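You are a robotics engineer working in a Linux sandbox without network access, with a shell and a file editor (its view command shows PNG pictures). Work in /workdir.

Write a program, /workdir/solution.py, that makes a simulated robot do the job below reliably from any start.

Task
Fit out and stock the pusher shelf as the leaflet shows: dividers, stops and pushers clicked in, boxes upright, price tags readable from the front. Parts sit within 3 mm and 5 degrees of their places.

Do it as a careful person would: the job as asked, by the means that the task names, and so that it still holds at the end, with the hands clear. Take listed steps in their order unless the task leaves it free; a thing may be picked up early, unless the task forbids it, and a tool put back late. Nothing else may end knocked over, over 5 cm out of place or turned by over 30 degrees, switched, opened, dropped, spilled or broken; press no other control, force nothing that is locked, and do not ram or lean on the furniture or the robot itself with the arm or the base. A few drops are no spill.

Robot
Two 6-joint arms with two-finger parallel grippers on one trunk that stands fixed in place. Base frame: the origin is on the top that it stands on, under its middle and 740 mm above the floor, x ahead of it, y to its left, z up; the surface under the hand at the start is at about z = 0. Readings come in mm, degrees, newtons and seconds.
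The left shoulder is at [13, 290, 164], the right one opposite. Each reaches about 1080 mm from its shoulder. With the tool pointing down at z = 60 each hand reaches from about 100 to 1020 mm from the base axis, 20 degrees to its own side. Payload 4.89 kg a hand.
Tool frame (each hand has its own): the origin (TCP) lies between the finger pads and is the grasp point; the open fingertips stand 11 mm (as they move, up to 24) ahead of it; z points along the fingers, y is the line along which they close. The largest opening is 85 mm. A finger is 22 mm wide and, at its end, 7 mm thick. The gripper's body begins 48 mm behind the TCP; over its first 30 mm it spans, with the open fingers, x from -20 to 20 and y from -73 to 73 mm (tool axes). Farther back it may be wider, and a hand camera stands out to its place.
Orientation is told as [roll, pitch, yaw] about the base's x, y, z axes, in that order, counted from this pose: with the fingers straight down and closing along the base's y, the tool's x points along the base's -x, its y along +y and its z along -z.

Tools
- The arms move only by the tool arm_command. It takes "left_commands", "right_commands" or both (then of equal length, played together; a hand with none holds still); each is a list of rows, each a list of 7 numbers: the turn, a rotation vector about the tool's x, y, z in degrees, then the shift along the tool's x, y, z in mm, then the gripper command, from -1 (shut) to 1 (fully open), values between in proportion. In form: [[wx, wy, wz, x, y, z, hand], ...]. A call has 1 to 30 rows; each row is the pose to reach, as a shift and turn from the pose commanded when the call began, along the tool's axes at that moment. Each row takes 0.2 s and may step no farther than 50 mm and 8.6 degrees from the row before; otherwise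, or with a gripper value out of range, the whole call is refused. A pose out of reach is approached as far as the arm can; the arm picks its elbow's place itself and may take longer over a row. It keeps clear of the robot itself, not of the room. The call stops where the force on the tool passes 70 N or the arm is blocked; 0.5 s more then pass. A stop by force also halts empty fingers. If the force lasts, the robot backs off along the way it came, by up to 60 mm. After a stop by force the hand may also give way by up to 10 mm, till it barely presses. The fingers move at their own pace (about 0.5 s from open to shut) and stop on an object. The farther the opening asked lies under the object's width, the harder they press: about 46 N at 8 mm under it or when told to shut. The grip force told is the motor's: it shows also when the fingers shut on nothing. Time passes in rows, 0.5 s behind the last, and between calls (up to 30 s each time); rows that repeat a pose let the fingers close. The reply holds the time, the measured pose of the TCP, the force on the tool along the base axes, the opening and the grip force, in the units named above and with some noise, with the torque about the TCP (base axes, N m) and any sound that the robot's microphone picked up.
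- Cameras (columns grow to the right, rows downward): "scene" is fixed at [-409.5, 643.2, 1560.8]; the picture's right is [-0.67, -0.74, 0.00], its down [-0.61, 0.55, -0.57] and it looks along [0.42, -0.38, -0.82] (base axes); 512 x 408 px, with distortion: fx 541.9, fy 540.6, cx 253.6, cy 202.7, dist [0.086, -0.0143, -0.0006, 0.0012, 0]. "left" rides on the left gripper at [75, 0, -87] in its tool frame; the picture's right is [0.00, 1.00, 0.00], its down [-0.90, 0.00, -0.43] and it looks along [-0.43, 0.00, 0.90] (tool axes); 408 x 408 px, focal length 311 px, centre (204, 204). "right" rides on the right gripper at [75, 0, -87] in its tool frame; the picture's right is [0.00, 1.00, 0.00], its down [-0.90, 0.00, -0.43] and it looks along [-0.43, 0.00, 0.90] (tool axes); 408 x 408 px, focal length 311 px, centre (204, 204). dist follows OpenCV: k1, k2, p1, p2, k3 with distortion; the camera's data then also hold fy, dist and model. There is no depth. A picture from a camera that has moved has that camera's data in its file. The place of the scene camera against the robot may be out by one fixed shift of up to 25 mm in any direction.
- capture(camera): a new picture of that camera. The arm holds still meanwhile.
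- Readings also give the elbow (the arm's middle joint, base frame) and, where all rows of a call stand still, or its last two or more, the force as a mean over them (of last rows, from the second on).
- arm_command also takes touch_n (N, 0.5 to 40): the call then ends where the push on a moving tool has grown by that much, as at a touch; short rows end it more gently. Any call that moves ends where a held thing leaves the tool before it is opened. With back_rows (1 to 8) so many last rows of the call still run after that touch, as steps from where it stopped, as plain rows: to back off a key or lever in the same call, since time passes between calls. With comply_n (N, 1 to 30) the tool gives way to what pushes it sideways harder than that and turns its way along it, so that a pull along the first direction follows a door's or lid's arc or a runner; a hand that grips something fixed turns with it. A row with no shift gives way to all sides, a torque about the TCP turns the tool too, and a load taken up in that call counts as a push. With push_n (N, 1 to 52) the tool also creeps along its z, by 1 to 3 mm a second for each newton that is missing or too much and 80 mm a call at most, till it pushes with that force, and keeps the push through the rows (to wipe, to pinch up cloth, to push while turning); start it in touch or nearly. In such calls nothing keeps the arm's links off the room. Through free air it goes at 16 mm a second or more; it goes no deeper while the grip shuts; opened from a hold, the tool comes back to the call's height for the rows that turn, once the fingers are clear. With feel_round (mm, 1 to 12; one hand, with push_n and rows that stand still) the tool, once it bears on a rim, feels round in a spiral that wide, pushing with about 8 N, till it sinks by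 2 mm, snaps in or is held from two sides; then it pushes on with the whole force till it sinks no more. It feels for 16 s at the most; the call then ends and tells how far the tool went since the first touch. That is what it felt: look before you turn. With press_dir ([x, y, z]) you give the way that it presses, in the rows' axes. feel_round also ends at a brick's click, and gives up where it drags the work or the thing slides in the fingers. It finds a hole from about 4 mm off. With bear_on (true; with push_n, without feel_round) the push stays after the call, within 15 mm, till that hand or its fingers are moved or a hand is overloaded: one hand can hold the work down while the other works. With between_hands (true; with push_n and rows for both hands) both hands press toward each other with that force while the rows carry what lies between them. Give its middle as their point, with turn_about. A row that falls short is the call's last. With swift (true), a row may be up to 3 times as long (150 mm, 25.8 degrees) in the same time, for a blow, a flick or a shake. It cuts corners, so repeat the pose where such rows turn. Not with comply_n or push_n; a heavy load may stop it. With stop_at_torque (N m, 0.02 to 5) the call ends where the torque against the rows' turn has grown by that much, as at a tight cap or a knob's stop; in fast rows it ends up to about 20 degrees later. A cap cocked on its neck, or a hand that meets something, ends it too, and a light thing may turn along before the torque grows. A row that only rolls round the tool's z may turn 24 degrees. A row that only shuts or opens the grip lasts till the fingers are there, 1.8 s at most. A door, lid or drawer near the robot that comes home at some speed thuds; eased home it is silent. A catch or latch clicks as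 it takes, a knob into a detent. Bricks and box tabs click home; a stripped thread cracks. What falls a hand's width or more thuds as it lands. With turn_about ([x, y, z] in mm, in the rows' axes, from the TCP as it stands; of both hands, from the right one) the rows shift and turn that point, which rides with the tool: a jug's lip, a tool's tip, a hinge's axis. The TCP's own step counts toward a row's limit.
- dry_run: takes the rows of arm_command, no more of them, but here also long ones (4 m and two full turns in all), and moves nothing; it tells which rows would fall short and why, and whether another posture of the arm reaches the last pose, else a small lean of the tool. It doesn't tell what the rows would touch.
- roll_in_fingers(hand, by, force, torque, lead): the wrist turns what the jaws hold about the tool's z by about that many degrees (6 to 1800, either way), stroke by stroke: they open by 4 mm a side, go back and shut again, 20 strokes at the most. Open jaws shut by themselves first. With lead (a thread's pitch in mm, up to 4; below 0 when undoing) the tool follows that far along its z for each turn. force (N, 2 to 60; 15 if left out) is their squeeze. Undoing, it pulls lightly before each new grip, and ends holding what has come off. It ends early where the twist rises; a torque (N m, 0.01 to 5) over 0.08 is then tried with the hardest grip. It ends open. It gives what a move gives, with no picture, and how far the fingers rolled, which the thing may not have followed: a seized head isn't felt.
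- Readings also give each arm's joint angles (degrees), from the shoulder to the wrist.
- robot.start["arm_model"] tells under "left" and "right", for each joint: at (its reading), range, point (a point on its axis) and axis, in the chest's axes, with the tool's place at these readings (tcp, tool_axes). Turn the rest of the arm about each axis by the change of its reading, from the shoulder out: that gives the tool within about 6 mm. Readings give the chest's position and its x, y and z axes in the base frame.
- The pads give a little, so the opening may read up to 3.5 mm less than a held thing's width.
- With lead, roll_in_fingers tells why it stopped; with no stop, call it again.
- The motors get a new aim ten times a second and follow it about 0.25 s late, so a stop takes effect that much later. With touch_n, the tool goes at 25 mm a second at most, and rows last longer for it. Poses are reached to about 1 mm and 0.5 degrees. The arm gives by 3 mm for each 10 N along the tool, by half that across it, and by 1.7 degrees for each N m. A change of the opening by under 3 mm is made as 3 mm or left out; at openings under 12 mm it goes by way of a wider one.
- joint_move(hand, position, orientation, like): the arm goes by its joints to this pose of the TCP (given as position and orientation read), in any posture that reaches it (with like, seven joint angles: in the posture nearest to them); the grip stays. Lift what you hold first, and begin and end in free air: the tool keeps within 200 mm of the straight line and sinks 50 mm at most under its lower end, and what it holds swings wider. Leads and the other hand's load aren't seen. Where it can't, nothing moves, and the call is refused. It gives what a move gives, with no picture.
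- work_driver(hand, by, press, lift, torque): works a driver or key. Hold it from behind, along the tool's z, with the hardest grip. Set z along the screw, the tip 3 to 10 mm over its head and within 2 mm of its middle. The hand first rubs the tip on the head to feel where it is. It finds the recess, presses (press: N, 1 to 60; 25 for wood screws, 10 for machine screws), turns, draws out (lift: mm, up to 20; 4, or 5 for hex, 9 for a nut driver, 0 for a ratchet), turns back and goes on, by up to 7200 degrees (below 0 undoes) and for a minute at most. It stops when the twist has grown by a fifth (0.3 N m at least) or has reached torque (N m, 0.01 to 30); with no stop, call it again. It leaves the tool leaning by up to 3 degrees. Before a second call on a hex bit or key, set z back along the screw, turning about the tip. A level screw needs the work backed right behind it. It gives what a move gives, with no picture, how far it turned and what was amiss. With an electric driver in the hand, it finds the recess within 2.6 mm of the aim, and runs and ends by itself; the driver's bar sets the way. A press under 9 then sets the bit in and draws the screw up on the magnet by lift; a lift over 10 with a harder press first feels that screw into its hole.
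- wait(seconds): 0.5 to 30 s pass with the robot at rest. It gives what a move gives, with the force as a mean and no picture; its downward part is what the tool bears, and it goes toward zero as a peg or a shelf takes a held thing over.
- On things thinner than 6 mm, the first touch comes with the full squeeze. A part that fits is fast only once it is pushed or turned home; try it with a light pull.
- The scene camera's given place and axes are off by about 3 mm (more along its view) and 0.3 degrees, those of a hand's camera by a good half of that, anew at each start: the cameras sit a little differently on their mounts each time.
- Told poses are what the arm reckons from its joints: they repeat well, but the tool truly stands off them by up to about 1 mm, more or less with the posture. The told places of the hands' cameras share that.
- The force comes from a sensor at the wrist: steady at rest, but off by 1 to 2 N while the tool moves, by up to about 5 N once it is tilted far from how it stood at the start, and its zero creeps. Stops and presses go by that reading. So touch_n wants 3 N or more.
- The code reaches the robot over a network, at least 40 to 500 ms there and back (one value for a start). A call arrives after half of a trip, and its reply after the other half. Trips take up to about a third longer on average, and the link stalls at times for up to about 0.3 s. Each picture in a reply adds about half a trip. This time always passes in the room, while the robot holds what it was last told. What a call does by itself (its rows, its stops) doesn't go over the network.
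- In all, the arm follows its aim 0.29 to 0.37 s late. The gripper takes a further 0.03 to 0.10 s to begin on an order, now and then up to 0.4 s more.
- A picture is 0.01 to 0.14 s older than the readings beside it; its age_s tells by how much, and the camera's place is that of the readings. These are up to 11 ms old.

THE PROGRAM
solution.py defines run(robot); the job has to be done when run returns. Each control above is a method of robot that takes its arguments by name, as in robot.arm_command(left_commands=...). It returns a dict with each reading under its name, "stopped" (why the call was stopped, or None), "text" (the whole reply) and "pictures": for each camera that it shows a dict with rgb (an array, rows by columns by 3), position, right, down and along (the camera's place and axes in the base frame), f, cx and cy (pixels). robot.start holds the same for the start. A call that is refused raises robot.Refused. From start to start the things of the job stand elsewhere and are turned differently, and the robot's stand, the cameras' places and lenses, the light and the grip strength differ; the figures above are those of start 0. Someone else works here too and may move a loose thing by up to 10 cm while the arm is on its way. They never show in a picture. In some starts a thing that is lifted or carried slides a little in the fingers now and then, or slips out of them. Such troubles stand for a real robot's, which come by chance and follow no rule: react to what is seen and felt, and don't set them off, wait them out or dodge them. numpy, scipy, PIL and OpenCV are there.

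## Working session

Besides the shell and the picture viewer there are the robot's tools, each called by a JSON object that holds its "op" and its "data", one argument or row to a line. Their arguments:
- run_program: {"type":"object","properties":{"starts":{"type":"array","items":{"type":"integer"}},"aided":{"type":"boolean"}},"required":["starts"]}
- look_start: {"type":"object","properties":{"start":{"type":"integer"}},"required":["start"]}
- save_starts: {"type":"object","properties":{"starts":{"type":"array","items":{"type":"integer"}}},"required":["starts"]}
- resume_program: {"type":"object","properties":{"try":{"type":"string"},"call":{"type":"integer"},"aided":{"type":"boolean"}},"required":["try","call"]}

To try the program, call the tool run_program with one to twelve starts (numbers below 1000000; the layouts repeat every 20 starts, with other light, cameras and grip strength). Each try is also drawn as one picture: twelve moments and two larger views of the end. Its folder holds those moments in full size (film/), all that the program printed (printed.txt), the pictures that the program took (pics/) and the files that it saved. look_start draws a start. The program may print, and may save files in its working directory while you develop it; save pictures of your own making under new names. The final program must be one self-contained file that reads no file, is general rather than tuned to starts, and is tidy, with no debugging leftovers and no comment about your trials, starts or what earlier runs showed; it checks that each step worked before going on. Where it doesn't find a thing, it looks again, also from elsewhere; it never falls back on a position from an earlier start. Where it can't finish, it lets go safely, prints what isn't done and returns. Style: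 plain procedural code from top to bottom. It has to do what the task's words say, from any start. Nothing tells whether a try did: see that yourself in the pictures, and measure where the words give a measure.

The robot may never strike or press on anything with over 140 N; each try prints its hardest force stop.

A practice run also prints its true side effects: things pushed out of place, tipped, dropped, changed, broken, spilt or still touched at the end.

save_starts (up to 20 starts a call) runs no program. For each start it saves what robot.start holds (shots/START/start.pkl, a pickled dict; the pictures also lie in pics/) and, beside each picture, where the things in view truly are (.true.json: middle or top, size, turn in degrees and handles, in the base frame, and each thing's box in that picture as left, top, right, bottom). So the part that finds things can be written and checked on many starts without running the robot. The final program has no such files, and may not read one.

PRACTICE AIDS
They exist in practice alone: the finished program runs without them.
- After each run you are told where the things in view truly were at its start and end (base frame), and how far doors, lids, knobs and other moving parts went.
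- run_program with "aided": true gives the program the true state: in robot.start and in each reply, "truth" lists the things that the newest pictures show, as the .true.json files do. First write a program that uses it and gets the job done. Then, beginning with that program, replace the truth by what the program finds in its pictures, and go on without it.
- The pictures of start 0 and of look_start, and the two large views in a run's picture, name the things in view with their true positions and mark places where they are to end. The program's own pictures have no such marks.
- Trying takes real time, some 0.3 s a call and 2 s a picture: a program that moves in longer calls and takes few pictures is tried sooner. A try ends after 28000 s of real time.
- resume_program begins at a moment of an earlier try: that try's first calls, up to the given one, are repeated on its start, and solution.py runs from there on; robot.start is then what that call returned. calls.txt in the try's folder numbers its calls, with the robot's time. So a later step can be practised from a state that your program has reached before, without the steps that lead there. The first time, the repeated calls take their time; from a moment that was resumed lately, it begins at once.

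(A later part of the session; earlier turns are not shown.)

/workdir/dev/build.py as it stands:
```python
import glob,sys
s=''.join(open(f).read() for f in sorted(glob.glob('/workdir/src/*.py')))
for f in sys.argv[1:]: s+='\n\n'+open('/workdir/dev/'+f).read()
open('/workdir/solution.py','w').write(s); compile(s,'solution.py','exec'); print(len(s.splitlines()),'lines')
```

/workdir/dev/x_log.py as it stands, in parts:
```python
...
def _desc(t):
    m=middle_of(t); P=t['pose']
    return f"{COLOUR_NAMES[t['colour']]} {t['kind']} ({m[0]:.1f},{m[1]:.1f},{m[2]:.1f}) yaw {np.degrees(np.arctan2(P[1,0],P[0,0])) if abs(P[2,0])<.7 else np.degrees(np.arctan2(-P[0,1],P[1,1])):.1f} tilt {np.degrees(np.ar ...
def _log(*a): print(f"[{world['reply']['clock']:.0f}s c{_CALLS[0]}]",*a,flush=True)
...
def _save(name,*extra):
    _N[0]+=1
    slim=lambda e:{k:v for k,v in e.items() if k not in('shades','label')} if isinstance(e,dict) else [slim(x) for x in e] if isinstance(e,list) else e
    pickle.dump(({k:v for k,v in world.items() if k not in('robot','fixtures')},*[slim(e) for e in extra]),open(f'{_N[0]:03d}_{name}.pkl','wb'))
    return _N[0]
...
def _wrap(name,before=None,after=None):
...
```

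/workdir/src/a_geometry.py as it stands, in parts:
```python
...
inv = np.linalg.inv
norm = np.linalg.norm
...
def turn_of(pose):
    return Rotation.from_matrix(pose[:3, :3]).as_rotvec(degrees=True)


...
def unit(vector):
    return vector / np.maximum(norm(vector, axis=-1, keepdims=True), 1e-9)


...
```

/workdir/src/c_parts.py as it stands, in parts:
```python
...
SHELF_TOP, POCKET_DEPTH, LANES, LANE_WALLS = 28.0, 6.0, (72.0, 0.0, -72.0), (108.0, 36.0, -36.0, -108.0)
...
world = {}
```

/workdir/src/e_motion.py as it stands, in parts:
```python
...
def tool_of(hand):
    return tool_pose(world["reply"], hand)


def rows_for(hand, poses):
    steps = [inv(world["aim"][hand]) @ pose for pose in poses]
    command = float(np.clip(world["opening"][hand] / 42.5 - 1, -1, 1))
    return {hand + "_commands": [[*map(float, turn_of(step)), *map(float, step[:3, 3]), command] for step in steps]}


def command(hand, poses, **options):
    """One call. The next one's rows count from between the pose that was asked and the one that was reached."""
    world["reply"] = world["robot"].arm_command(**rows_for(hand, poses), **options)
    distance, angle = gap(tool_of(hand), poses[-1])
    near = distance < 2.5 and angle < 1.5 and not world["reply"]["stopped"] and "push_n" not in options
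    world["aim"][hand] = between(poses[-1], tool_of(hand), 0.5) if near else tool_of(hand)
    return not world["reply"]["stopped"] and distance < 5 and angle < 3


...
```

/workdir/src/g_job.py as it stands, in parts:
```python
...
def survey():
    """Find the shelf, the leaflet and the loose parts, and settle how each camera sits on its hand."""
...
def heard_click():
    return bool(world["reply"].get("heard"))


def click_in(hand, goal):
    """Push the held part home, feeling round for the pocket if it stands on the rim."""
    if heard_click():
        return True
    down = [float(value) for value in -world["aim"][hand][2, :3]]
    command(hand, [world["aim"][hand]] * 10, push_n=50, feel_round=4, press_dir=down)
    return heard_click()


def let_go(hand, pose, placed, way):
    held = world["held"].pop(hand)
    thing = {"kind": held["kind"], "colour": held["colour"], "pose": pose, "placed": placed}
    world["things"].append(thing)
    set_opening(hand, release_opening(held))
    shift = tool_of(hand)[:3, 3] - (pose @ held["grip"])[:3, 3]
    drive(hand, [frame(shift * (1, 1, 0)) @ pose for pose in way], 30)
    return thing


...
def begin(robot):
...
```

View /workdir/view/a.png

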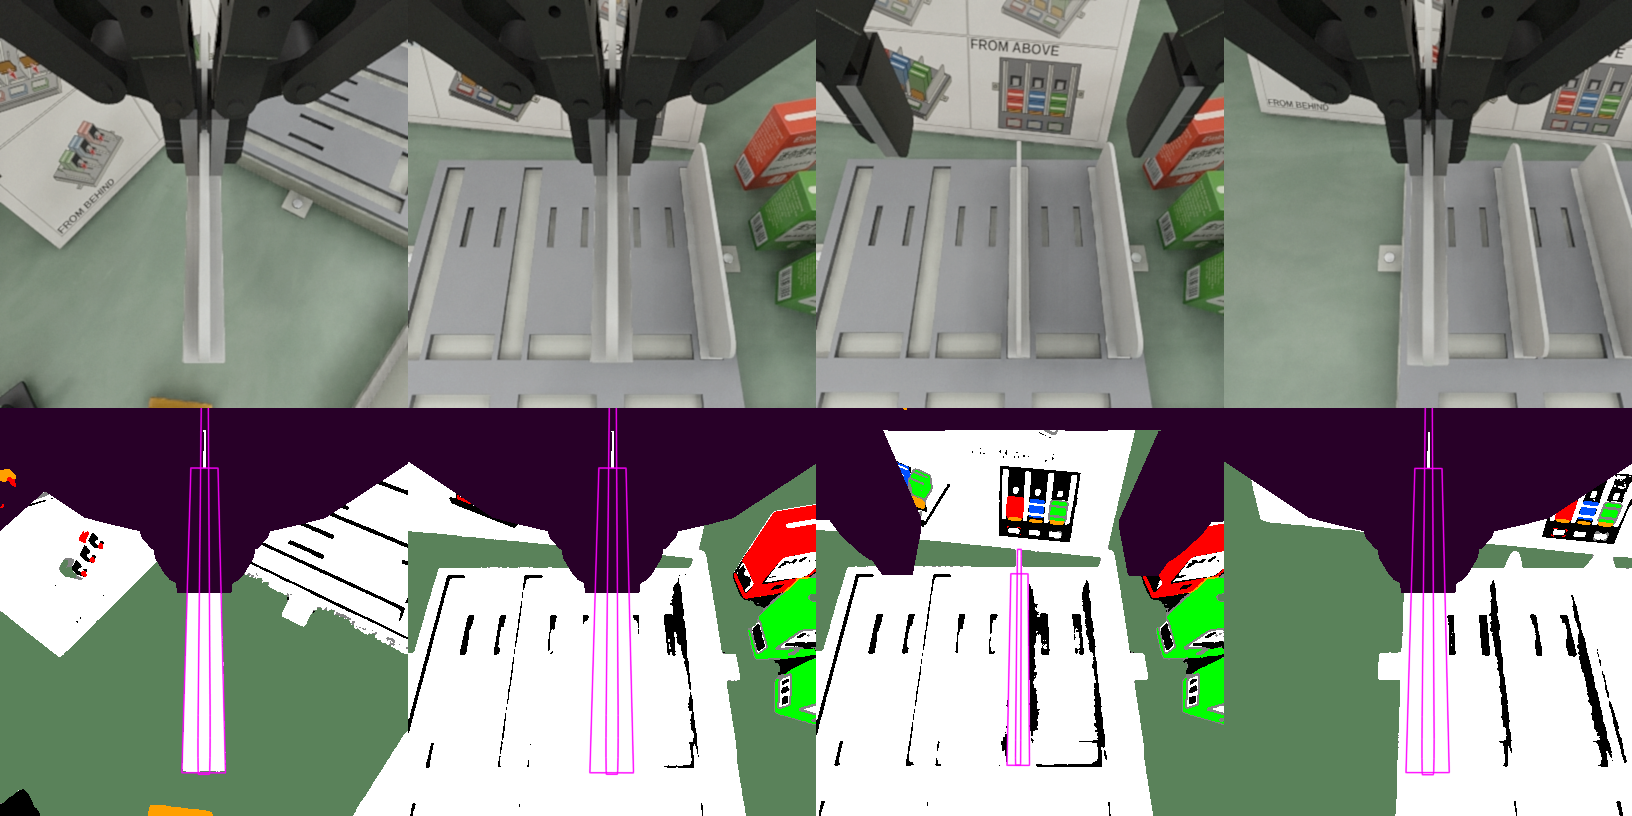

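```bash
cd /workdir && python3 - <<'E'
p='src/e_motion.py'; s=open(p).read()
old=s[s.index("def rows_for"):s.index("def command(")]
new='''def rows_for(hand, poses):
    grip, turn, rows = np.clip(world["opening"][hand] / 42.5 - 1, -1, 1), np.zeros(3), []
    for step in (inv(world["aim"][hand]) @ pose for pose in poses):
        turn = min((turn_of(step) - whole * unit(turn_of(step)) for whole in (0, 360)), key=lambda option: norm(option - turn))
        rows.append([float(value) for value in (*turn, *step[:3, 3], grip)])
    return {hand + "_commands": rows}


'''
s=s.replace(old,new); open(p,'w').write(s)
p='src/g_job.py'; s=open(p).read()
old=s[s.index("def click_in"):s.index("def let_go")]
new='''def click_in(hand, goal):
    """Push the held part home, feeling round for the pocket if it stands on the rim."""
    seat = (goal @ world["held"][hand]["grip"])[2, 3]
    down = [float(value) for value in -world["aim"][hand][2, :3]]
    if not heard_click() and tool_of(hand)[2, 3] > seat + POCKET_DEPTH - 1:
        command(hand, [world["aim"][hand]] * 10, push_n=48, feel_round=4, press_dir=down)
    if not heard_click():
        command(hand, [world["aim"][hand]] * 10, push_n=48, press_dir=down)
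    return heard_click()


'''
s=s.replace(old,new); open(p,'w').write(s)
E
cat > dev/x_survey.py <<'E'
_views=[]
_wrap('look',after=lambda r,h:_views.append(r))
def run(robot):
    begin(robot)
    try: survey()
    except Exception: print(traceback.format_exc())
    _save('views',_views)
    for t in world['things']: print(_desc(t))
    print('-'*900)
    _log('END',len(world['things']),f'real {time.time()-_T0:.0f} cpu {time.process_time():.0f}')
E
python3 dev/build.py x_log.py x_survey.py
```

```text
1542 lines
```

{"op": "run_program", "data": {
  "starts": [20,21,22,23,24,25,26,27,28,29]
}}

```text
start 20: the program ran to its end; ended at 116 s after 77 calls; force stops 0; side effects: none; picture: runs/012_start20/film.png
truly, at the start (base frame, mm): mini zip bag box middle [281.0, -316.0, 45.0], turned -99.0 degrees; mini zip bag box middle [458.0, -319.0, 45.0], turned -152.0 degrees; ice cube bag box middle [368.0, -343.0, 45.0], turned 179.0 degrees; ice cube bag box middle [477.0, -430.0, 45.0], turned -71.0 degrees; blue price tag middle [107.0, -138.0, 8.0], turned -106.0 degrees; bag clip box middle [286.0, -239.0, 45.0], turned -49.0 degrees; bag clip box middle [414.0, -228.0, 45.0], turned -86.0 degrees; green price tag middle [334.0, -403.0, 8.0], turned -93.0 degrees; shelf divider middle [113.0, 114.0, 27.0], turned 31.0 degrees; shelf divider middle [202.0, 207.0, 27.0], turned -5.0 degrees; shelf divider middle [303.0, 219.0, 27.0], turned -4.0 degrees; shelf divider middle [420.0, 188.0, 27.0], turned -14.0 degrees; lane pusher middle [233.0, 346.0, 18.0], turned 29.0 degrees; front stop middle [439.0, 311.0, 18.0], turned -6.0 degrees; lane pusher middle [299.0, 337.0, 33.0], turned -90.0 degrees; front stop middle [368.0,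 436.0, 18.0], turned -13.0 degrees
truly, at the end (base frame, mm): mini zip bag box middle [281.0, -316.0, 45.0], turned -99.0 degrees; mini zip bag box middle [458.0, -319.0, 45.0], turned -152.0 degrees; red price tag middle [255.0, -480.0, 8.0], turned -62.0 degrees; ice cube bag box middle [368.0, -343.0, 45.0], turned 179.0 degrees; ice cube bag box middle [477.0, -430.0, 45.0], turned -71.0 degrees; blue price tag middle [107.0, -138.0, 8.0], turned -106.0 degrees; bag clip box middle [286.0, -239.0, 45.0], turned -49.0 degrees; bag clip box middle [414.0, -228.0, 45.0], turned -86.0 degrees; green price tag middle [334.0, -403.0, 8.0], turned -93.0 degrees; shelf divider middle [202.0, 207.0, 27.0], turned -5.0 degrees; shelf divider middle [303.0, 219.0, 27.0], turned -4.0 degrees; shelf divider middle [420.0, 188.0, 27.0], turned -14.0 degrees; lane pusher middle [233.0, 346.0, 18.0], turned 29.0 degrees; front stop middle [439.0, 311.0, 18.0], turned -6.0 degrees; lane pusher middle [299.0, 337.0, 33.0], turned -90.0 degrees; front stop middle [368.0, 436.0, 18.0], turned -13.0 degrees
[115s c0] survey 19 [4, 7, 6] [322.2 -48.8  28. ] [323.  -47.3  27.3]
red box (280.9,-315.3,45.0) yaw -9.3 tilt 0 n352 s0.91
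red box (457.9,-319.3,45.0) yaw -61.8 tilt 0 n169 s0.97
blue box (368.0,-342.7,45.0) yaw 88.3 tilt 0 n248 s0.82
blue box (477.8,-429.1,45.0) yaw -160.4 tilt 0 n133 s0.91
green box (286.4,-238.3,45.0) yaw 40.1 tilt 0 n486 s0.82
green box (413.9,-228.0,45.0) yaw 5.1 tilt 0 n272 s0.87
red tag (254.6,-479.3,8.0) yaw 28.4 tilt 0 n195 s0.99
blue tag (105.8,-137.5,8.0) yaw -15.9 tilt 0 n318 s0.82
green tag (333.6,-402.6,8.0) yaw -3.0 tilt 0 n163 s0.84
orange stop (163.6,337.1,18.0) yaw -117.2 tilt 0 n173 s0.86
orange stop (368.0,435.6,18.0) yaw -103.2 tilt 0 n211 s0.97
orange stop (439.0,310.2,18.0) yaw 84.2 tilt 0 n125 s0.96
black pusher (232.9,345.2,18.0) yaw 119.3 tilt 90 n391 s0.94
black pusher (298.8,336.4,33.0) yaw 0.2 tilt 0 n295 s0.92
black pusher (378.5,318.5,33.0) yaw -11.2 tilt 0 n306 s0.99
white divider (201.0,206.4,27.0) yaw 85.0 tilt 0 n650 s0.83
white divider (112.4,113.4,27.0) yaw -59.4 tilt 0 n559 s0.78
white divider (303.0,218.9,27.0) yaw 85.9 tilt 0 n624 s0.94
white divider (419.4,187.4,27.0) yaw -103.8 tilt 0 n330 s0.93
------------------------------------------------------------------------------------------------------------------------------------------------------------------------------------------------------------------------------------------------------------------------------------------------------------------------------------------------------------------------------------------------------------------------------------------------------------------------------------------------------------------------------------------------------------------------------------------------------------------------------------------------------------------------------------------------------------------------------------------------------------------------------------------------------------------------------------------------------------------------------------------------------------------------------------
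[115s c0] END 19 real 232 cpu 23

start 21: the program ran to its end; ended at 108 s after 77 calls; force stops 0; side effects: none; picture: runs/012_start21/film.png
truly, at the start (base frame, mm): mini zip bag box middle [298.0, -329.0, 45.0], turned -168.0 degrees; mini zip bag box middle [439.0, -241.0, 45.0], turned -78.0 degrees; red price tag middle [209.0, -407.0, 8.0], turned 143.0 degrees; ice cube bag box middle [308.0, -461.0, 45.0], turned -95.0 degrees; ice cube bag box middle [425.0, -337.0, 45.0], turned -60.0 degrees; blue price tag middle [122.0, -208.0, 8.0], turned -145.0 degrees; bag clip box middle [317.0, -253.0, 45.0], turned -106.0 degrees; bag clip box middle [373.0, -243.0, 45.0], turned -87.0 degrees; green price tag middle [204.0, -329.0, 8.0], turned -154.0 degrees; shelf divider middle [227.0, 182.0, 27.0], turned -13.0 degrees; shelf divider middle [293.0, 195.0, 27.0], turned -8.0 degrees; shelf divider middle [400.0, 186.0, 27.0], turned 31.0 degrees; front stop middle [290.0, 442.0, 18.0], turned 4.0 degrees; lane pusher middle [122.0, 294.0, 18.0], turned 159.0 degrees; front stop middle [355.0, 294.0, 18.0], turned 25.0 degrees; lane pusher middle [242.0, 343.0, 33.0], turned -79.0 degrees
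truly, at the end (base frame, mm): mini zip bag box middle [298.0, -329.0, 45.0], turned -168.0 degrees; mini zip bag box middle [439.0, -241.0, 45.0], turned -78.0 degrees; red price tag middle [209.0, -407.0, 8.0], turned 143.0 degrees; ice cube bag box middle [308.0, -461.0, 45.0], turned -95.0 degrees; ice cube bag box middle [425.0, -337.0, 45.0], turned -60.0 degrees; blue price tag middle [122.0, -208.0, 8.0], turned -145.0 degrees; bag clip box middle [317.0, -253.0, 45.0], turned -106.0 degrees; bag clip box middle [373.0, -243.0, 45.0], turned -87.0 degrees; green price tag middle [204.0, -329.0, 8.0], turned -154.0 degrees; shelf divider middle [227.0, 182.0, 27.0], turned -13.0 degrees; shelf divider middle [293.0, 195.0, 27.0], turned -8.0 degrees; shelf divider middle [400.0, 186.0, 27.0], turned 31.0 degrees; front stop middle [290.0, 442.0, 18.0], turned 4.0 degrees; lane pusher middle [122.0, 294.0, 18.0], turned 159.0 degrees; front stop middle [355.0, 294.0, 18.0], turned 25.0 degrees; lane pusher middle [242.0, 343.0, 33.0], turned -79.0 degrees
[108s c0] survey 19 [4, 7, 6] [322.4 -48.3  27.9] [323.8 -48.1  27.4]
red box (440.0,-242.0,45.0) yaw -168.2 tilt 0 n309 s0.94
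red box (298.6,-329.2,45.0) yaw -78.0 tilt 0 n354 s0.91
blue box (308.7,-460.9,45.0) yaw -4.9 tilt 0 n269 s0.91
blue box (425.7,-337.3,45.0) yaw 28.5 tilt 0 n192 s0.94
green box (374.0,-243.4,45.0) yaw 3.9 tilt 0 n457 s0.81
green box (317.8,-253.9,45.0) yaw -14.7 tilt 0 n389 s0.80
red tag (209.4,-407.7,8.0) yaw -126.4 tilt 0 n255 s1.00
blue tag (122.5,-208.1,8.0) yaw -55.2 tilt 0 n303 s0.97
green tag (204.6,-329.3,8.0) yaw -63.5 tilt 0 n325 s0.97
orange stop (396.2,423.2,18.0) yaw -92.3 tilt 0 n190 s0.92
orange stop (354.3,293.3,18.0) yaw -65.3 tilt 0 n193 s0.96
orange stop (290.3,441.9,18.0) yaw -85.9 tilt 0 n175 s0.93
black pusher (121.8,294.3,18.0) yaw -111.9 tilt 90 n260 s0.92
black pusher (241.6,342.7,33.0) yaw 11.1 tilt 0 n369 s0.91
black pusher (457.0,359.4,33.0) yaw -19.9 tilt 0 n158 s0.96
white divider (226.7,181.5,27.0) yaw -103.2 tilt 0 n737 s0.89
white divider (127.6,134.8,27.0) yaw -86.4 tilt 0 n574 s0.81
white divider (292.8,194.2,27.0) yaw -98.4 tilt 0 n735 s0.93
white divider (400.1,185.5,27.0) yaw -59.3 tilt 0 n543 s0.88
------------------------------------------------------------------------------------------------------------------------------------------------------------------------------------------------------------------------------------------------------------------------------------------------------------------------------------------------------------------------------------------------------------------------------------------------------------------------------------------------------------------------------------------------------------------------------------------------------------------------------------------------------------------------------------------------------------------------------------------------------------------------------------------------------------------------------------------------------------------------------------------------------------------------------------
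[108s c0] END 19 real 220 cpu 22

start 22: the program ran to its end; ended at 6 s after 4 calls; force stops 0; side effects: push ice0 is still touched; picture: runs/012_start22/film.png
truly, at the start (base frame, mm): mini zip bag box middle [296.0, -250.0, 45.0], turned -84.0 degrees; mini zip bag box middle [476.0, -129.0, 45.0], turned -72.0 degrees; red price tag middle [324.0, -392.0, 8.0], turned -66.0 degrees; ice cube bag box middle [166.0, -296.0, 45.0], turned -78.0 degrees; ice cube bag box middle [480.0, -256.0, 45.0], turned -119.0 degrees; blue price tag middle [245.0, -154.0, 8.0], turned 52.0 degrees; bag clip box middle [308.0, -146.0, 45.0], turned -84.0 degrees; bag clip box middle [402.0, -150.0, 45.0], turned -140.0 degrees; green price tag middle [221.0, -226.0, 8.0], turned -84.0 degrees; shelf divider middle [130.0, 252.0, 27.0], turned -13.0 degrees; shelf divider middle [276.0, 295.0, 27.0], turned 10.0 degrees; shelf divider middle [337.0, 319.0, 27.0], turned -9.0 degrees; shelf divider middle [404.0, 277.0, 27.0], turned 7.0 degrees; front stop middle [153.0, 511.0, 18.0], turned 2.0 degrees; lane pusher middle [211.0, 435.0, 33.0], turned -105.0 degrees; front stop middle [330.0, 503.0, 18.0], turned 1.0 degrees
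truly, at the end (base frame, mm): mini zip bag box middle [296.0, -250.0, 45.0], turned -84.0 degrees; mini zip bag box middle [476.0, -129.0, 45.0], turned -72.0 degrees; red price tag middle [324.0, -392.0, 8.0], turned -66.0 degrees; ice cube bag box middle [232.0, -341.0, 45.0], turned -79.0 degrees; ice cube bag box middle [480.0, -256.0, 45.0], turned -119.0 degrees; blue price tag middle [245.0, -154.0, 8.0], turned 52.0 degrees; bag clip box middle [308.0, -146.0, 45.0], turned -84.0 degrees; bag clip box middle [402.0, -150.0, 45.0], turned -140.0 degrees; green price tag middle [221.0, -226.0, 8.0], turned -84.0 degrees; shelf divider middle [130.0, 252.0, 27.0], turned -13.0 degrees; shelf divider middle [276.0, 295.0, 27.0], turned 10.0 degrees; shelf divider middle [337.0, 319.0, 27.0], turned -9.0 degrees; shelf divider middle [404.0, 277.0, 27.0], turned 7.0 degrees; front stop middle [153.0, 511.0, 18.0], turned 2.0 degrees; lane pusher middle [211.0, 435.0, 33.0], turned -105.0 degrees; front stop middle [330.0, 503.0, 18.0], turned 1.0 degrees
Traceback (most recent call last):
  File "solution.py", line 1537, in run
    try: survey()
         ~~~~~~^^
  File "solution.py", line 1505, in g
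    r=f(*a,**k)
  File "solution.py", line 1095, in survey
    own = look_from(hand, table_stations(hand))
  File "solution.py", line 936, in look_from
    park(other_of(hand))
    ~~~~^^^^^^^^^^^^^^^^
  File "solution.py", line 922, in park
    rise(hand)
    ~~~~^^^^^^
  File "solution.py", line 914, in rise
    way = way_out(hand, world["aim"][hand], world["opening"][hand], relief(), load)
                                                                    ~~~~~~^^
  File "solution.py", line 738, in relief
    world["fixtures"] = (widened(heights(apply(world["shelf"]["left"], skin(SHELF, 2))), 2),
                                               ~~~~~^^^^^^^^^
KeyError: 'shelf'

------------------------------------------------------------------------------------------------------------------------------------------------------------------------------------------------------------------------------------------------------------------------------------------------------------------------------------------------------------------------------------------------------------------------------------------------------------------------------------------------------------------------------------------------------------------------------------------------------------------------------------------------------------------------------------------------------------------------------------------------------------------------------------------------------------------------------------------------------------------------------------------------------------------------------------
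[6s c0] END 0 real 9 cpu 1

start 23: the program ran to its end; ended at 125 s after 77 calls; force stops 0; side effects: none; picture: runs/012_start23/film.png
truly, at the start (base frame, mm): mini zip bag box middle [315.0, -326.0, 45.0], turned -95.0 degrees; mini zip bag box middle [487.0, -286.0, 45.0], turned -81.0 degrees; ice cube bag box middle [389.0, -336.0, 45.0], turned -113.0 degrees; ice cube bag box middle [405.0, -431.0, 45.0], turned -7.0 degrees; blue price tag middle [200.0, -270.0, 8.0], turned 25.0 degrees; bag clip box middle [307.0, -252.0, 45.0], turned -87.0 degrees; bag clip box middle [404.0, -251.0, 45.0], turned -114.0 degrees; green price tag middle [116.0, -244.0, 8.0], turned -81.0 degrees; shelf divider middle [188.0, 214.0, 27.0], turned -19.0 degrees; shelf divider middle [280.0, 218.0, 27.0], turned -7.0 degrees; shelf divider middle [438.0, 189.0, 27.0], turned -16.0 degrees; shelf divider middle [359.0, 217.0, 27.0], turned -12.0 degrees; front stop middle [259.0, 450.0, 18.0], turned -12.0 degrees; front stop middle [394.0, 329.0, 18.0], turned -16.0 degrees; lane pusher middle [289.0, 345.0, 33.0], turned -98.0 degrees; front stop middle [540.0, 273.0, 6.0], turned -160.0 degrees
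truly, at the end (base frame, mm): mini zip bag box middle [315.0, -326.0, 45.0], turned -95.0 degrees; mini zip bag box middle [487.0, -286.0, 45.0], turned -81.0 degrees; red price tag middle [221.0, -452.0, 8.0], turned -67.0 degrees; ice cube bag box middle [389.0, -336.0, 45.0], turned -113.0 degrees; ice cube bag box middle [405.0, -431.0, 45.0], turned -7.0 degrees; blue price tag middle [200.0, -270.0, 8.0], turned 25.0 degrees; bag clip box middle [307.0, -252.0, 45.0], turned -87.0 degrees; bag clip box middle [404.0, -251.0, 45.0], turned -114.0 degrees; green price tag middle [116.0, -244.0, 8.0], turned -81.0 degrees; shelf divider middle [188.0, 214.0, 27.0], turned -19.0 degrees; shelf divider middle [280.0, 218.0, 27.0], turned -7.0 degrees; shelf divider middle [359.0, 217.0, 27.0], turned -12.0 degrees; front stop middle [540.0, 273.0, 6.0], turned -160.0 degrees; lane pusher middle [476.0, 353.0, 33.0], turned -96.0 degrees; leaflet middle [627.0, -47.0, 133.0], turned -90.0 degrees
[124s c0] survey 19 [4, 7, 6] [323.6 -48.6  28. ] [323.2 -48.   28. ]
red box (315.6,-325.3,45.0) yaw -5.4 tilt 0 n276 s0.98
red box (487.4,-286.0,45.0) yaw 8.4 tilt 0 n181 s0.94
blue box (404.8,-430.4,45.0) yaw 82.8 tilt 0 n253 s0.93
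blue box (388.6,-335.8,45.0) yaw 158.1 tilt 0 n267 s0.88
green box (404.0,-251.6,45.0) yaw 157.5 tilt 0 n278 s0.91
green box (306.8,-251.8,45.0) yaw 2.4 tilt 0 n450 s0.85
red tag (220.8,-452.0,8.0) yaw 23.5 tilt 0 n226 s0.94
blue tag (200.3,-269.8,8.0) yaw 115.3 tilt 0 n375 s0.85
green tag (115.7,-243.8,8.0) yaw 9.2 tilt 0 n282 s0.94
orange stop (260.1,448.9,18.0) yaw -102.3 tilt 0 n178 s0.96
orange stop (395.1,328.9,18.0) yaw 73.7 tilt 0 n152 s0.96
orange stop (540.7,272.5,5.6) yaw 110.5 tilt 101 n45 s0.71
black pusher (180.1,335.0,33.0) yaw -12.4 tilt 0 n320 s0.98
black pusher (290.2,344.4,33.0) yaw -7.8 tilt 0 n319 s1.00
black pusher (476.5,352.3,33.0) yaw -5.3 tilt 0 n141 s0.91
white divider (188.2,213.2,27.0) yaw 70.7 tilt 0 n599 s0.79
white divider (280.3,218.0,27.0) yaw -96.7 tilt 0 n601 s0.94
white divider (359.5,216.5,27.0) yaw 78.1 tilt 0 n604 s0.95
white divider (438.3,188.7,27.0) yaw 73.5 tilt 0 n307 s0.90
------------------------------------------------------------------------------------------------------------------------------------------------------------------------------------------------------------------------------------------------------------------------------------------------------------------------------------------------------------------------------------------------------------------------------------------------------------------------------------------------------------------------------------------------------------------------------------------------------------------------------------------------------------------------------------------------------------------------------------------------------------------------------------------------------------------------------------------------------------------------------------------------------------------------------------
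[124s c0] END 19 real 229 cpu 20

start 24: the program ran to its end; ended at 108 s after 77 calls; force stops 0; side effects: none; picture: runs/012_start24/film.png
truly, at the start (base frame, mm): mini zip bag box middle [275.0, -228.0, 45.0], turned -98.0 degrees; mini zip bag box middle [445.0, -181.0, 45.0], turned -91.0 degrees; red price tag middle [240.0, -363.0, 8.0], turned 55.0 degrees; ice cube bag box middle [345.0, -245.0, 45.0], turned -93.0 degrees; ice cube bag box middle [310.0, -376.0, 45.0], turned -104.0 degrees; blue price tag middle [164.0, -19.0, 8.0], turned -84.0 degrees; bag clip box middle [285.0, -149.0, 45.0], turned -90.0 degrees; bag clip box middle [388.0, -155.0, 45.0], turned -85.0 degrees; green price tag middle [144.0, -249.0, 8.0], turned -123.0 degrees; shelf divider middle [264.0, 300.0, 27.0], turned -5.0 degrees; shelf divider middle [337.0, 307.0, 27.0], turned -6.0 degrees; shelf divider middle [432.0, 316.0, 27.0], turned 14.0 degrees; front stop middle [166.0, 478.0, 18.0], turned -9.0 degrees; lane pusher middle [195.0, 421.0, 33.0], turned -81.0 degrees; front stop middle [251.0, 509.0, 18.0], turned 32.0 degrees; lane pusher middle [291.0, 449.0, 33.0], turned -95.0 degrees
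truly, at the end (base frame, mm): mini zip bag box middle [275.0, -228.0, 45.0], turned -98.0 degrees; mini zip bag box middle [445.0, -181.0, 45.0], turned -91.0 degrees; ice cube bag box middle [345.0, -245.0, 45.0], turned -93.0 degrees; ice cube bag box middle [310.0, -376.0, 45.0], turned -104.0 degrees; blue price tag middle [164.0, -19.0, 8.0], turned -84.0 degrees; bag clip box middle [285.0, -149.0, 45.0], turned -90.0 degrees; bag clip box middle [388.0, -155.0, 45.0], turned -85.0 degrees; shelf divider middle [264.0, 300.0, 27.0], turned -5.0 degrees; shelf divider middle [337.0, 307.0, 27.0], turned -6.0 degrees; shelf divider middle [432.0, 316.0, 27.0], turned 14.0 degrees; front stop middle [166.0, 478.0, 18.0], turned -9.0 degrees; lane pusher middle [195.0, 421.0, 33.0], turned -81.0 degrees; front stop middle [251.0, 509.0, 18.0], turned 32.0 degrees; lane pusher middle [291.0, 449.0, 33.0], turned -95.0 degrees; front stop middle [347.0, 545.0, 18.0], turned 11.0 degrees; lane pusher middle [356.0, 429.0, 33.0], turned -98.0 degrees
[108s c0] survey 19 [4, 7, 6] [323.9  51.5  27.2] [324.4  52.   28. ]
red box (276.0,-227.6,45.0) yaw -8.9 tilt 0 n363 s0.92
red box (446.2,-181.0,45.0) yaw -2.1 tilt 0 n108 s0.92
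blue box (346.3,-244.8,45.0) yaw -2.5 tilt 0 n400 s0.89
blue box (310.8,-376.3,45.0) yaw -14.2 tilt 0 n354 s0.93
green box (285.9,-149.0,45.0) yaw -1.0 tilt 0 n500 s0.88
green box (389.6,-155.6,45.0) yaw 6.2 tilt 0 n339 s0.82
red tag (240.9,-363.5,8.0) yaw 145.2 tilt 0 n213 s0.92
blue tag (164.8,-19.1,8.0) yaw 6.4 tilt 0 n635 s0.92
green tag (145.5,-248.7,8.0) yaw -32.8 tilt 0 n309 s1.00
orange stop (165.9,476.9,18.0) yaw 80.7 tilt 0 n178 s0.96
orange stop (251.5,508.5,18.0) yaw 121.3 tilt 0 n172 s0.99
orange stop (347.4,544.2,18.0) yaw -78.7 tilt 0 n117 s0.94
black pusher (195.2,419.8,33.0) yaw 9.1 tilt 0 n335 s0.98
black pusher (291.5,448.6,33.0) yaw -5.2 tilt 0 n286 s0.99
black pusher (356.8,428.1,33.0) yaw -7.4 tilt 0 n364 s1.00
white divider (169.7,212.6,27.0) yaw 96.0 tilt 0 n612 s0.78
white divider (264.4,299.4,27.0) yaw -95.2 tilt 0 n590 s0.90
white divider (337.1,306.6,27.0) yaw 84.2 tilt 0 n557 s1.00
white divider (432.8,315.5,27.0) yaw 103.9 tilt 0 n332 s0.97
------------------------------------------------------------------------------------------------------------------------------------------------------------------------------------------------------------------------------------------------------------------------------------------------------------------------------------------------------------------------------------------------------------------------------------------------------------------------------------------------------------------------------------------------------------------------------------------------------------------------------------------------------------------------------------------------------------------------------------------------------------------------------------------------------------------------------------------------------------------------------------------------------------------------------------
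[108s c0] END 19 real 223 cpu 22

start 25: the program ran to its end; ended at 100 s after 77 calls; force stops 0; side effects: none; picture: runs/012_start25/film.png
truly, at the start (base frame, mm): mini zip bag box middle [325.0, -287.0, 45.0], turned -92.0 degrees; mini zip bag box middle [408.0, -279.0, 45.0], turned -75.0 degrees; red price tag middle [179.0, -386.0, 8.0], turned 169.0 degrees; ice cube bag box middle [286.0, -432.0, 45.0], turned 24.0 degrees; ice cube bag box middle [437.0, -411.0, 45.0], turned -88.0 degrees; bag clip box middle [300.0, -209.0, 45.0], turned -63.0 degrees; bag clip box middle [367.0, -196.0, 45.0], turned -98.0 degrees; green price tag middle [90.0, -235.0, 8.0], turned -110.0 degrees; shelf divider middle [135.0, 203.0, 27.0], turned -6.0 degrees; shelf divider middle [221.0, 199.0, 27.0], turned -29.0 degrees; shelf divider middle [330.0, 261.0, 27.0], turned -8.0 degrees; shelf divider middle [403.0, 251.0, 27.0], turned 12.0 degrees; front stop middle [220.0, 448.0, 6.0], turned -172.0 degrees; lane pusher middle [223.0, 355.0, 18.0], turned -165.0 degrees; front stop middle [376.0, 383.0, 18.0], turned -24.0 degrees; lane pusher middle [316.0, 383.0, 33.0], turned -93.0 degrees
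truly, at the end (base frame, mm): mini zip bag box middle [325.0, -287.0, 45.0], turned -92.0 degrees; mini zip bag box middle [408.0, -279.0, 45.0], turned -75.0 degrees; red price tag middle [179.0, -386.0, 8.0], turned 169.0 degrees; ice cube bag box middle [286.0, -432.0, 45.0], turned 24.0 degrees; ice cube bag box middle [437.0, -411.0, 45.0], turned -88.0 degrees; blue price tag middle [193.0, -168.0, 8.0], turned -99.0 degrees; bag clip box middle [367.0, -196.0, 45.0], turned -98.0 degrees; green price tag middle [90.0, -235.0, 8.0], turned -110.0 degrees; shelf divider middle [135.0, 203.0, 27.0], turned -6.0 degrees; shelf divider middle [221.0, 199.0, 27.0], turned -29.0 degrees; shelf divider middle [330.0, 261.0, 27.0], turned -8.0 degrees; shelf divider middle [403.0, 251.0, 27.0], turned 12.0 degrees; front stop middle [220.0, 448.0, 6.0], turned -172.0 degrees; lane pusher middle [223.0, 355.0, 18.0], turned -165.0 degrees; front stop middle [376.0, 383.0, 18.0], turned -24.0 degrees; lane pusher middle [316.0, 383.0, 33.0], turned -93.0 degrees
[100s c0] survey 19 [4, 7, 6] [324.    2.3  28. ] [323.3   3.5  27.9]
red box (325.9,-285.8,45.0) yaw -1.9 tilt 0 n288 s0.98
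red box (408.2,-278.6,45.0) yaw 15.2 tilt 0 n211 s0.89
blue box (285.9,-430.7,45.0) yaw 113.6 tilt 0 n288 s0.91
blue box (437.0,-409.5,45.0) yaw -177.8 tilt 0 n176 s0.94
green box (367.2,-195.4,45.0) yaw 172.6 tilt 0 n416 s0.88
green box (301.0,-207.9,45.0) yaw 27.0 tilt 0 n492 s0.86
red tag (178.8,-385.0,8.0) yaw -101.7 tilt 0 n202 s1.00
blue tag (193.7,-166.0,8.0) yaw -9.6 tilt 0 n287 s0.83
green tag (91.4,-233.3,8.0) yaw -19.8 tilt 0 n221 s0.92
orange stop (220.2,448.5,5.6) yaw 97.7 tilt 101 n212 s0.92
orange stop (283.9,453.7,5.6) yaw 0.6 tilt 101 n178 s0.96
orange stop (376.0,383.5,18.0) yaw -113.6 tilt 0 n241 s0.99
black pusher (223.6,355.7,18.0) yaw -75.1 tilt 90 n398 s0.96
black pusher (316.5,383.3,33.0) yaw -2.4 tilt 0 n359 s0.98
black pusher (479.8,390.9,33.0) yaw -15.2 tilt 0 n102 s0.97
white divider (221.2,198.9,27.0) yaw -118.8 tilt 0 n643 s0.74
white divider (134.3,201.9,27.0) yaw -96.3 tilt 0 n521 s0.77
white divider (330.6,260.9,27.0) yaw 81.7 tilt 0 n618 s0.90
white divider (403.1,251.7,27.0) yaw -77.6 tilt 0 n355 s0.90
------------------------------------------------------------------------------------------------------------------------------------------------------------------------------------------------------------------------------------------------------------------------------------------------------------------------------------------------------------------------------------------------------------------------------------------------------------------------------------------------------------------------------------------------------------------------------------------------------------------------------------------------------------------------------------------------------------------------------------------------------------------------------------------------------------------------------------------------------------------------------------------------------------------------------------
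[100s c0] END 19 real 213 cpu 23

start 26: the program ran to its end; ended at 113 s after 77 calls; force stops 0; side effects: none; picture: runs/012_start26/film.png
truly, at the start (base frame, mm): mini zip bag box middle [157.0, -153.0, 45.0], turned 142.0 degrees; mini zip bag box middle [423.0, -266.0, 45.0], turned -87.0 degrees; red price tag middle [158.0, -343.0, 8.0], turned -171.0 degrees; ice cube bag box middle [306.0, -352.0, 45.0], turned -100.0 degrees; ice cube bag box middle [311.0, -234.0, 45.0], turned -77.0 degrees; blue price tag middle [142.0, -25.0, 8.0], turned -59.0 degrees; bag clip box middle [296.0, -135.0, 45.0], turned -87.0 degrees; bag clip box middle [410.0, -137.0, 45.0], turned -87.0 degrees; green price tag middle [157.0, -251.0, 8.0], turned -74.0 degrees; shelf divider middle [110.0, 207.0, 27.0], turned -37.0 degrees; shelf divider middle [268.0, 318.0, 27.0], turned 12.0 degrees; shelf divider middle [332.0, 302.0, 27.0], turned 2.0 degrees; shelf divider middle [426.0, 297.0, 27.0], turned 29.0 degrees; front stop middle [328.0, 544.0, 18.0], turned -12.0 degrees; lane pusher middle [177.0, 392.0, 33.0], turned -135.0 degrees; front stop middle [207.0, 515.0, 18.0], turned 3.0 degrees
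truly, at the end (base frame, mm): mini zip bag box middle [423.0, -266.0, 45.0], turned -87.0 degrees; red price tag middle [158.0, -343.0, 8.0], turned -171.0 degrees; ice cube bag box middle [306.0, -352.0, 45.0], turned -100.0 degrees; ice cube bag box middle [311.0, -234.0, 45.0], turned -77.0 degrees; bag clip box middle [296.0, -135.0, 45.0], turned -87.0 degrees; bag clip box middle [410.0, -137.0, 45.0], turned -87.0 degrees; shelf divider middle [110.0, 207.0, 27.0], turned -37.0 degrees; shelf divider middle [332.0, 302.0, 27.0], turned 2.0 degrees; shelf divider middle [426.0, 297.0, 27.0], turned 29.0 degrees; front stop middle [328.0, 544.0, 18.0], turned -12.0 degrees; front stop middle [389.0, 479.0, 18.0], turned -3.0 degrees; lane pusher middle [455.0, 465.0, 33.0], turned -103.0 degrees; leaflet middle [595.0, -15.0, 133.0], turned -80.0 degrees
[113s c0] survey 19 [4, 7, 6] [322.8  51.9  28. ] [323.8  53.8  27.9]
red box (158.0,-152.0,45.0) yaw 50.6 tilt 0 n441 s0.84
red box (423.8,-265.5,45.0) yaw -177.1 tilt 0 n218 s0.98
blue box (311.9,-232.5,45.0) yaw 12.8 tilt 0 n435 s0.88
blue box (307.0,-351.8,45.0) yaw -10.6 tilt 0 n323 s0.91
green box (296.2,-133.7,45.0) yaw 1.6 tilt 0 n516 s0.84
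green box (410.3,-136.5,45.0) yaw 3.8 tilt 0 n306 s0.74
red tag (159.3,-341.7,8.0) yaw -81.3 tilt 0 n237 s1.00
blue tag (142.2,-24.2,8.0) yaw 31.1 tilt 0 n403 s0.73
green tag (157.6,-249.4,8.0) yaw 16.0 tilt 0 n348 s0.92
orange stop (206.8,514.4,18.0) yaw -87.1 tilt 0 n185 s0.98
orange stop (389.3,478.0,18.0) yaw -94.1 tilt 0 n125 s0.87
orange stop (328.5,543.4,18.0) yaw -102.3 tilt 0 n128 s0.97
black pusher (177.1,391.1,33.0) yaw -45.1 tilt 0 n259 s0.97
black pusher (298.5,445.2,33.0) yaw -10.0 tilt 0 n291 s0.96
black pusher (455.2,464.9,33.0) yaw -12.8 tilt 0 n169 s0.97
white divider (109.1,207.7,27.0) yaw -127.1 tilt 0 n420 s0.85
white divider (268.0,317.1,27.0) yaw 101.8 tilt 0 n616 s0.88
white divider (331.5,301.5,27.0) yaw -88.4 tilt 0 n561 s0.97
white divider (425.7,296.9,27.0) yaw 118.9 tilt 0 n376 s0.83
------------------------------------------------------------------------------------------------------------------------------------------------------------------------------------------------------------------------------------------------------------------------------------------------------------------------------------------------------------------------------------------------------------------------------------------------------------------------------------------------------------------------------------------------------------------------------------------------------------------------------------------------------------------------------------------------------------------------------------------------------------------------------------------------------------------------------------------------------------------------------------------------------------------------------------
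[113s c0] END 19 real 248 cpu 23

start 27: the program ran to its end; ended at 118 s after 77 calls; force stops 0; side effects: none; picture: runs/012_start27/film.png
truly, at the start (base frame, mm): mini zip bag box middle [291.0, -384.0, 45.0], turned -76.0 degrees; mini zip bag box middle [464.0, -379.0, 45.0], turned -82.0 degrees; red price tag middle [182.0, -494.0, 8.0], turned -100.0 degrees; ice cube bag box middle [321.0, -545.0, 45.0], turned -88.0 degrees; ice cube bag box middle [440.0, -462.0, 45.0], turned -2.0 degrees; blue price tag middle [160.0, -252.0, 8.0], turned -77.0 degrees; bag clip box middle [278.0, -304.0, 45.0], turned -84.0 degrees; bag clip box middle [400.0, -303.0, 45.0], turned -64.0 degrees; green price tag middle [238.0, -430.0, 8.0], turned -95.0 degrees; shelf divider middle [126.0, 34.0, 27.0], turned 12.0 degrees; shelf divider middle [228.0, 154.0, 27.0], turned 35.0 degrees; shelf divider middle [332.0, 139.0, 5.0], turned -174.0 degrees; shelf divider middle [389.0, 160.0, 27.0], turned 2.0 degrees; front stop middle [202.0, 310.0, 6.0], turned 6.0 degrees; lane pusher middle [135.0, 266.0, 33.0], turned -89.0 degrees; front stop middle [292.0, 389.0, 18.0], turned 2.0 degrees
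truly, at the end (base frame, mm): mini zip bag box middle [291.0, -384.0, 45.0], turned -76.0 degrees; mini zip bag box middle [464.0, -379.0, 45.0], turned -82.0 degrees; red price tag middle [182.0, -494.0, 8.0], turned -100.0 degrees; ice cube bag box middle [321.0, -545.0, 45.0], turned -88.0 degrees; ice cube bag box middle [440.0, -462.0, 45.0], turned -2.0 degrees; blue price tag middle [160.0, -252.0, 8.0], turned -77.0 degrees; bag clip box middle [400.0, -303.0, 45.0], turned -64.0 degrees; green price tag middle [238.0, -430.0, 8.0], turned -95.0 degrees; shelf divider middle [126.0, 34.0, 27.0], turned 12.0 degrees; shelf divider middle [228.0, 154.0, 27.0], turned 35.0 degrees; shelf divider middle [332.0, 139.0, 5.0], turned -174.0 degrees; shelf divider middle [389.0, 160.0, 27.0], turned 2.0 degrees; front stop middle [202.0, 310.0, 6.0], turned 6.0 degrees; lane pusher middle [135.0, 266.0, 33.0], turned -89.0 degrees; front stop middle [292.0, 389.0, 18.0], turned 2.0 degrees; lane pusher middle [307.0, 279.0, 33.0], turned -101.0 degrees
[118s c0] survey 19 [4, 7, 6] [322.  -97.9  28. ] [323.1 -98.5  28. ]
red box (291.3,-385.5,45.0) yaw -166.3 tilt 0 n376 s0.99
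red box (463.7,-379.2,45.0) yaw 6.5 tilt 0 n116 s1.00
blue box (320.6,-546.8,45.0) yaw 1.4 tilt 0 n221 s0.94
blue box (440.0,-463.3,45.0) yaw 87.9 tilt 0 n107 s0.99
green box (277.6,-304.4,45.0) yaw 6.5 tilt 0 n458 s0.93
green box (400.2,-304.5,45.0) yaw 24.4 tilt 0 n259 s0.77
red tag (182.0,-495.1,8.0) yaw -9.9 tilt 0 n215 s0.96
blue tag (160.0,-253.0,8.0) yaw 13.6 tilt 0 n385 s0.92
green tag (237.7,-430.9,8.0) yaw -4.7 tilt 0 n172 s0.95
orange stop (200.8,309.9,5.6) yaw -83.6 tilt 101 n240 s0.82
orange stop (290.8,388.8,18.0) yaw -87.3 tilt 0 n226 s0.96
orange stop (496.9,284.2,5.6) yaw -118.7 tilt 101 n57 s0.90
black pusher (134.2,265.8,33.0) yaw 1.5 tilt 0 n393 s0.95
black pusher (306.0,278.9,33.0) yaw -11.8 tilt 0 n341 s0.99
black pusher (501.3,205.3,33.0) yaw 30.8 tilt 0 n126 s0.89
white divider (330.8,138.8,5.2) yaw 96.1 tilt 98 n667 s0.94
white divider (124.5,33.7,27.0) yaw 102.0 tilt 0 n677 s0.92
white divider (226.8,153.8,27.0) yaw -55.1 tilt 0 n798 s0.88
white divider (388.3,159.5,27.0) yaw 92.0 tilt 0 n413 s0.92
------------------------------------------------------------------------------------------------------------------------------------------------------------------------------------------------------------------------------------------------------------------------------------------------------------------------------------------------------------------------------------------------------------------------------------------------------------------------------------------------------------------------------------------------------------------------------------------------------------------------------------------------------------------------------------------------------------------------------------------------------------------------------------------------------------------------------------------------------------------------------------------------------------------------------------
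[118s c0] END 19 real 250 cpu 24

start 28: the program ran to its end; ended at 137 s after 76 calls; force stops 0; side effects: none; picture: runs/012_start28/film.png
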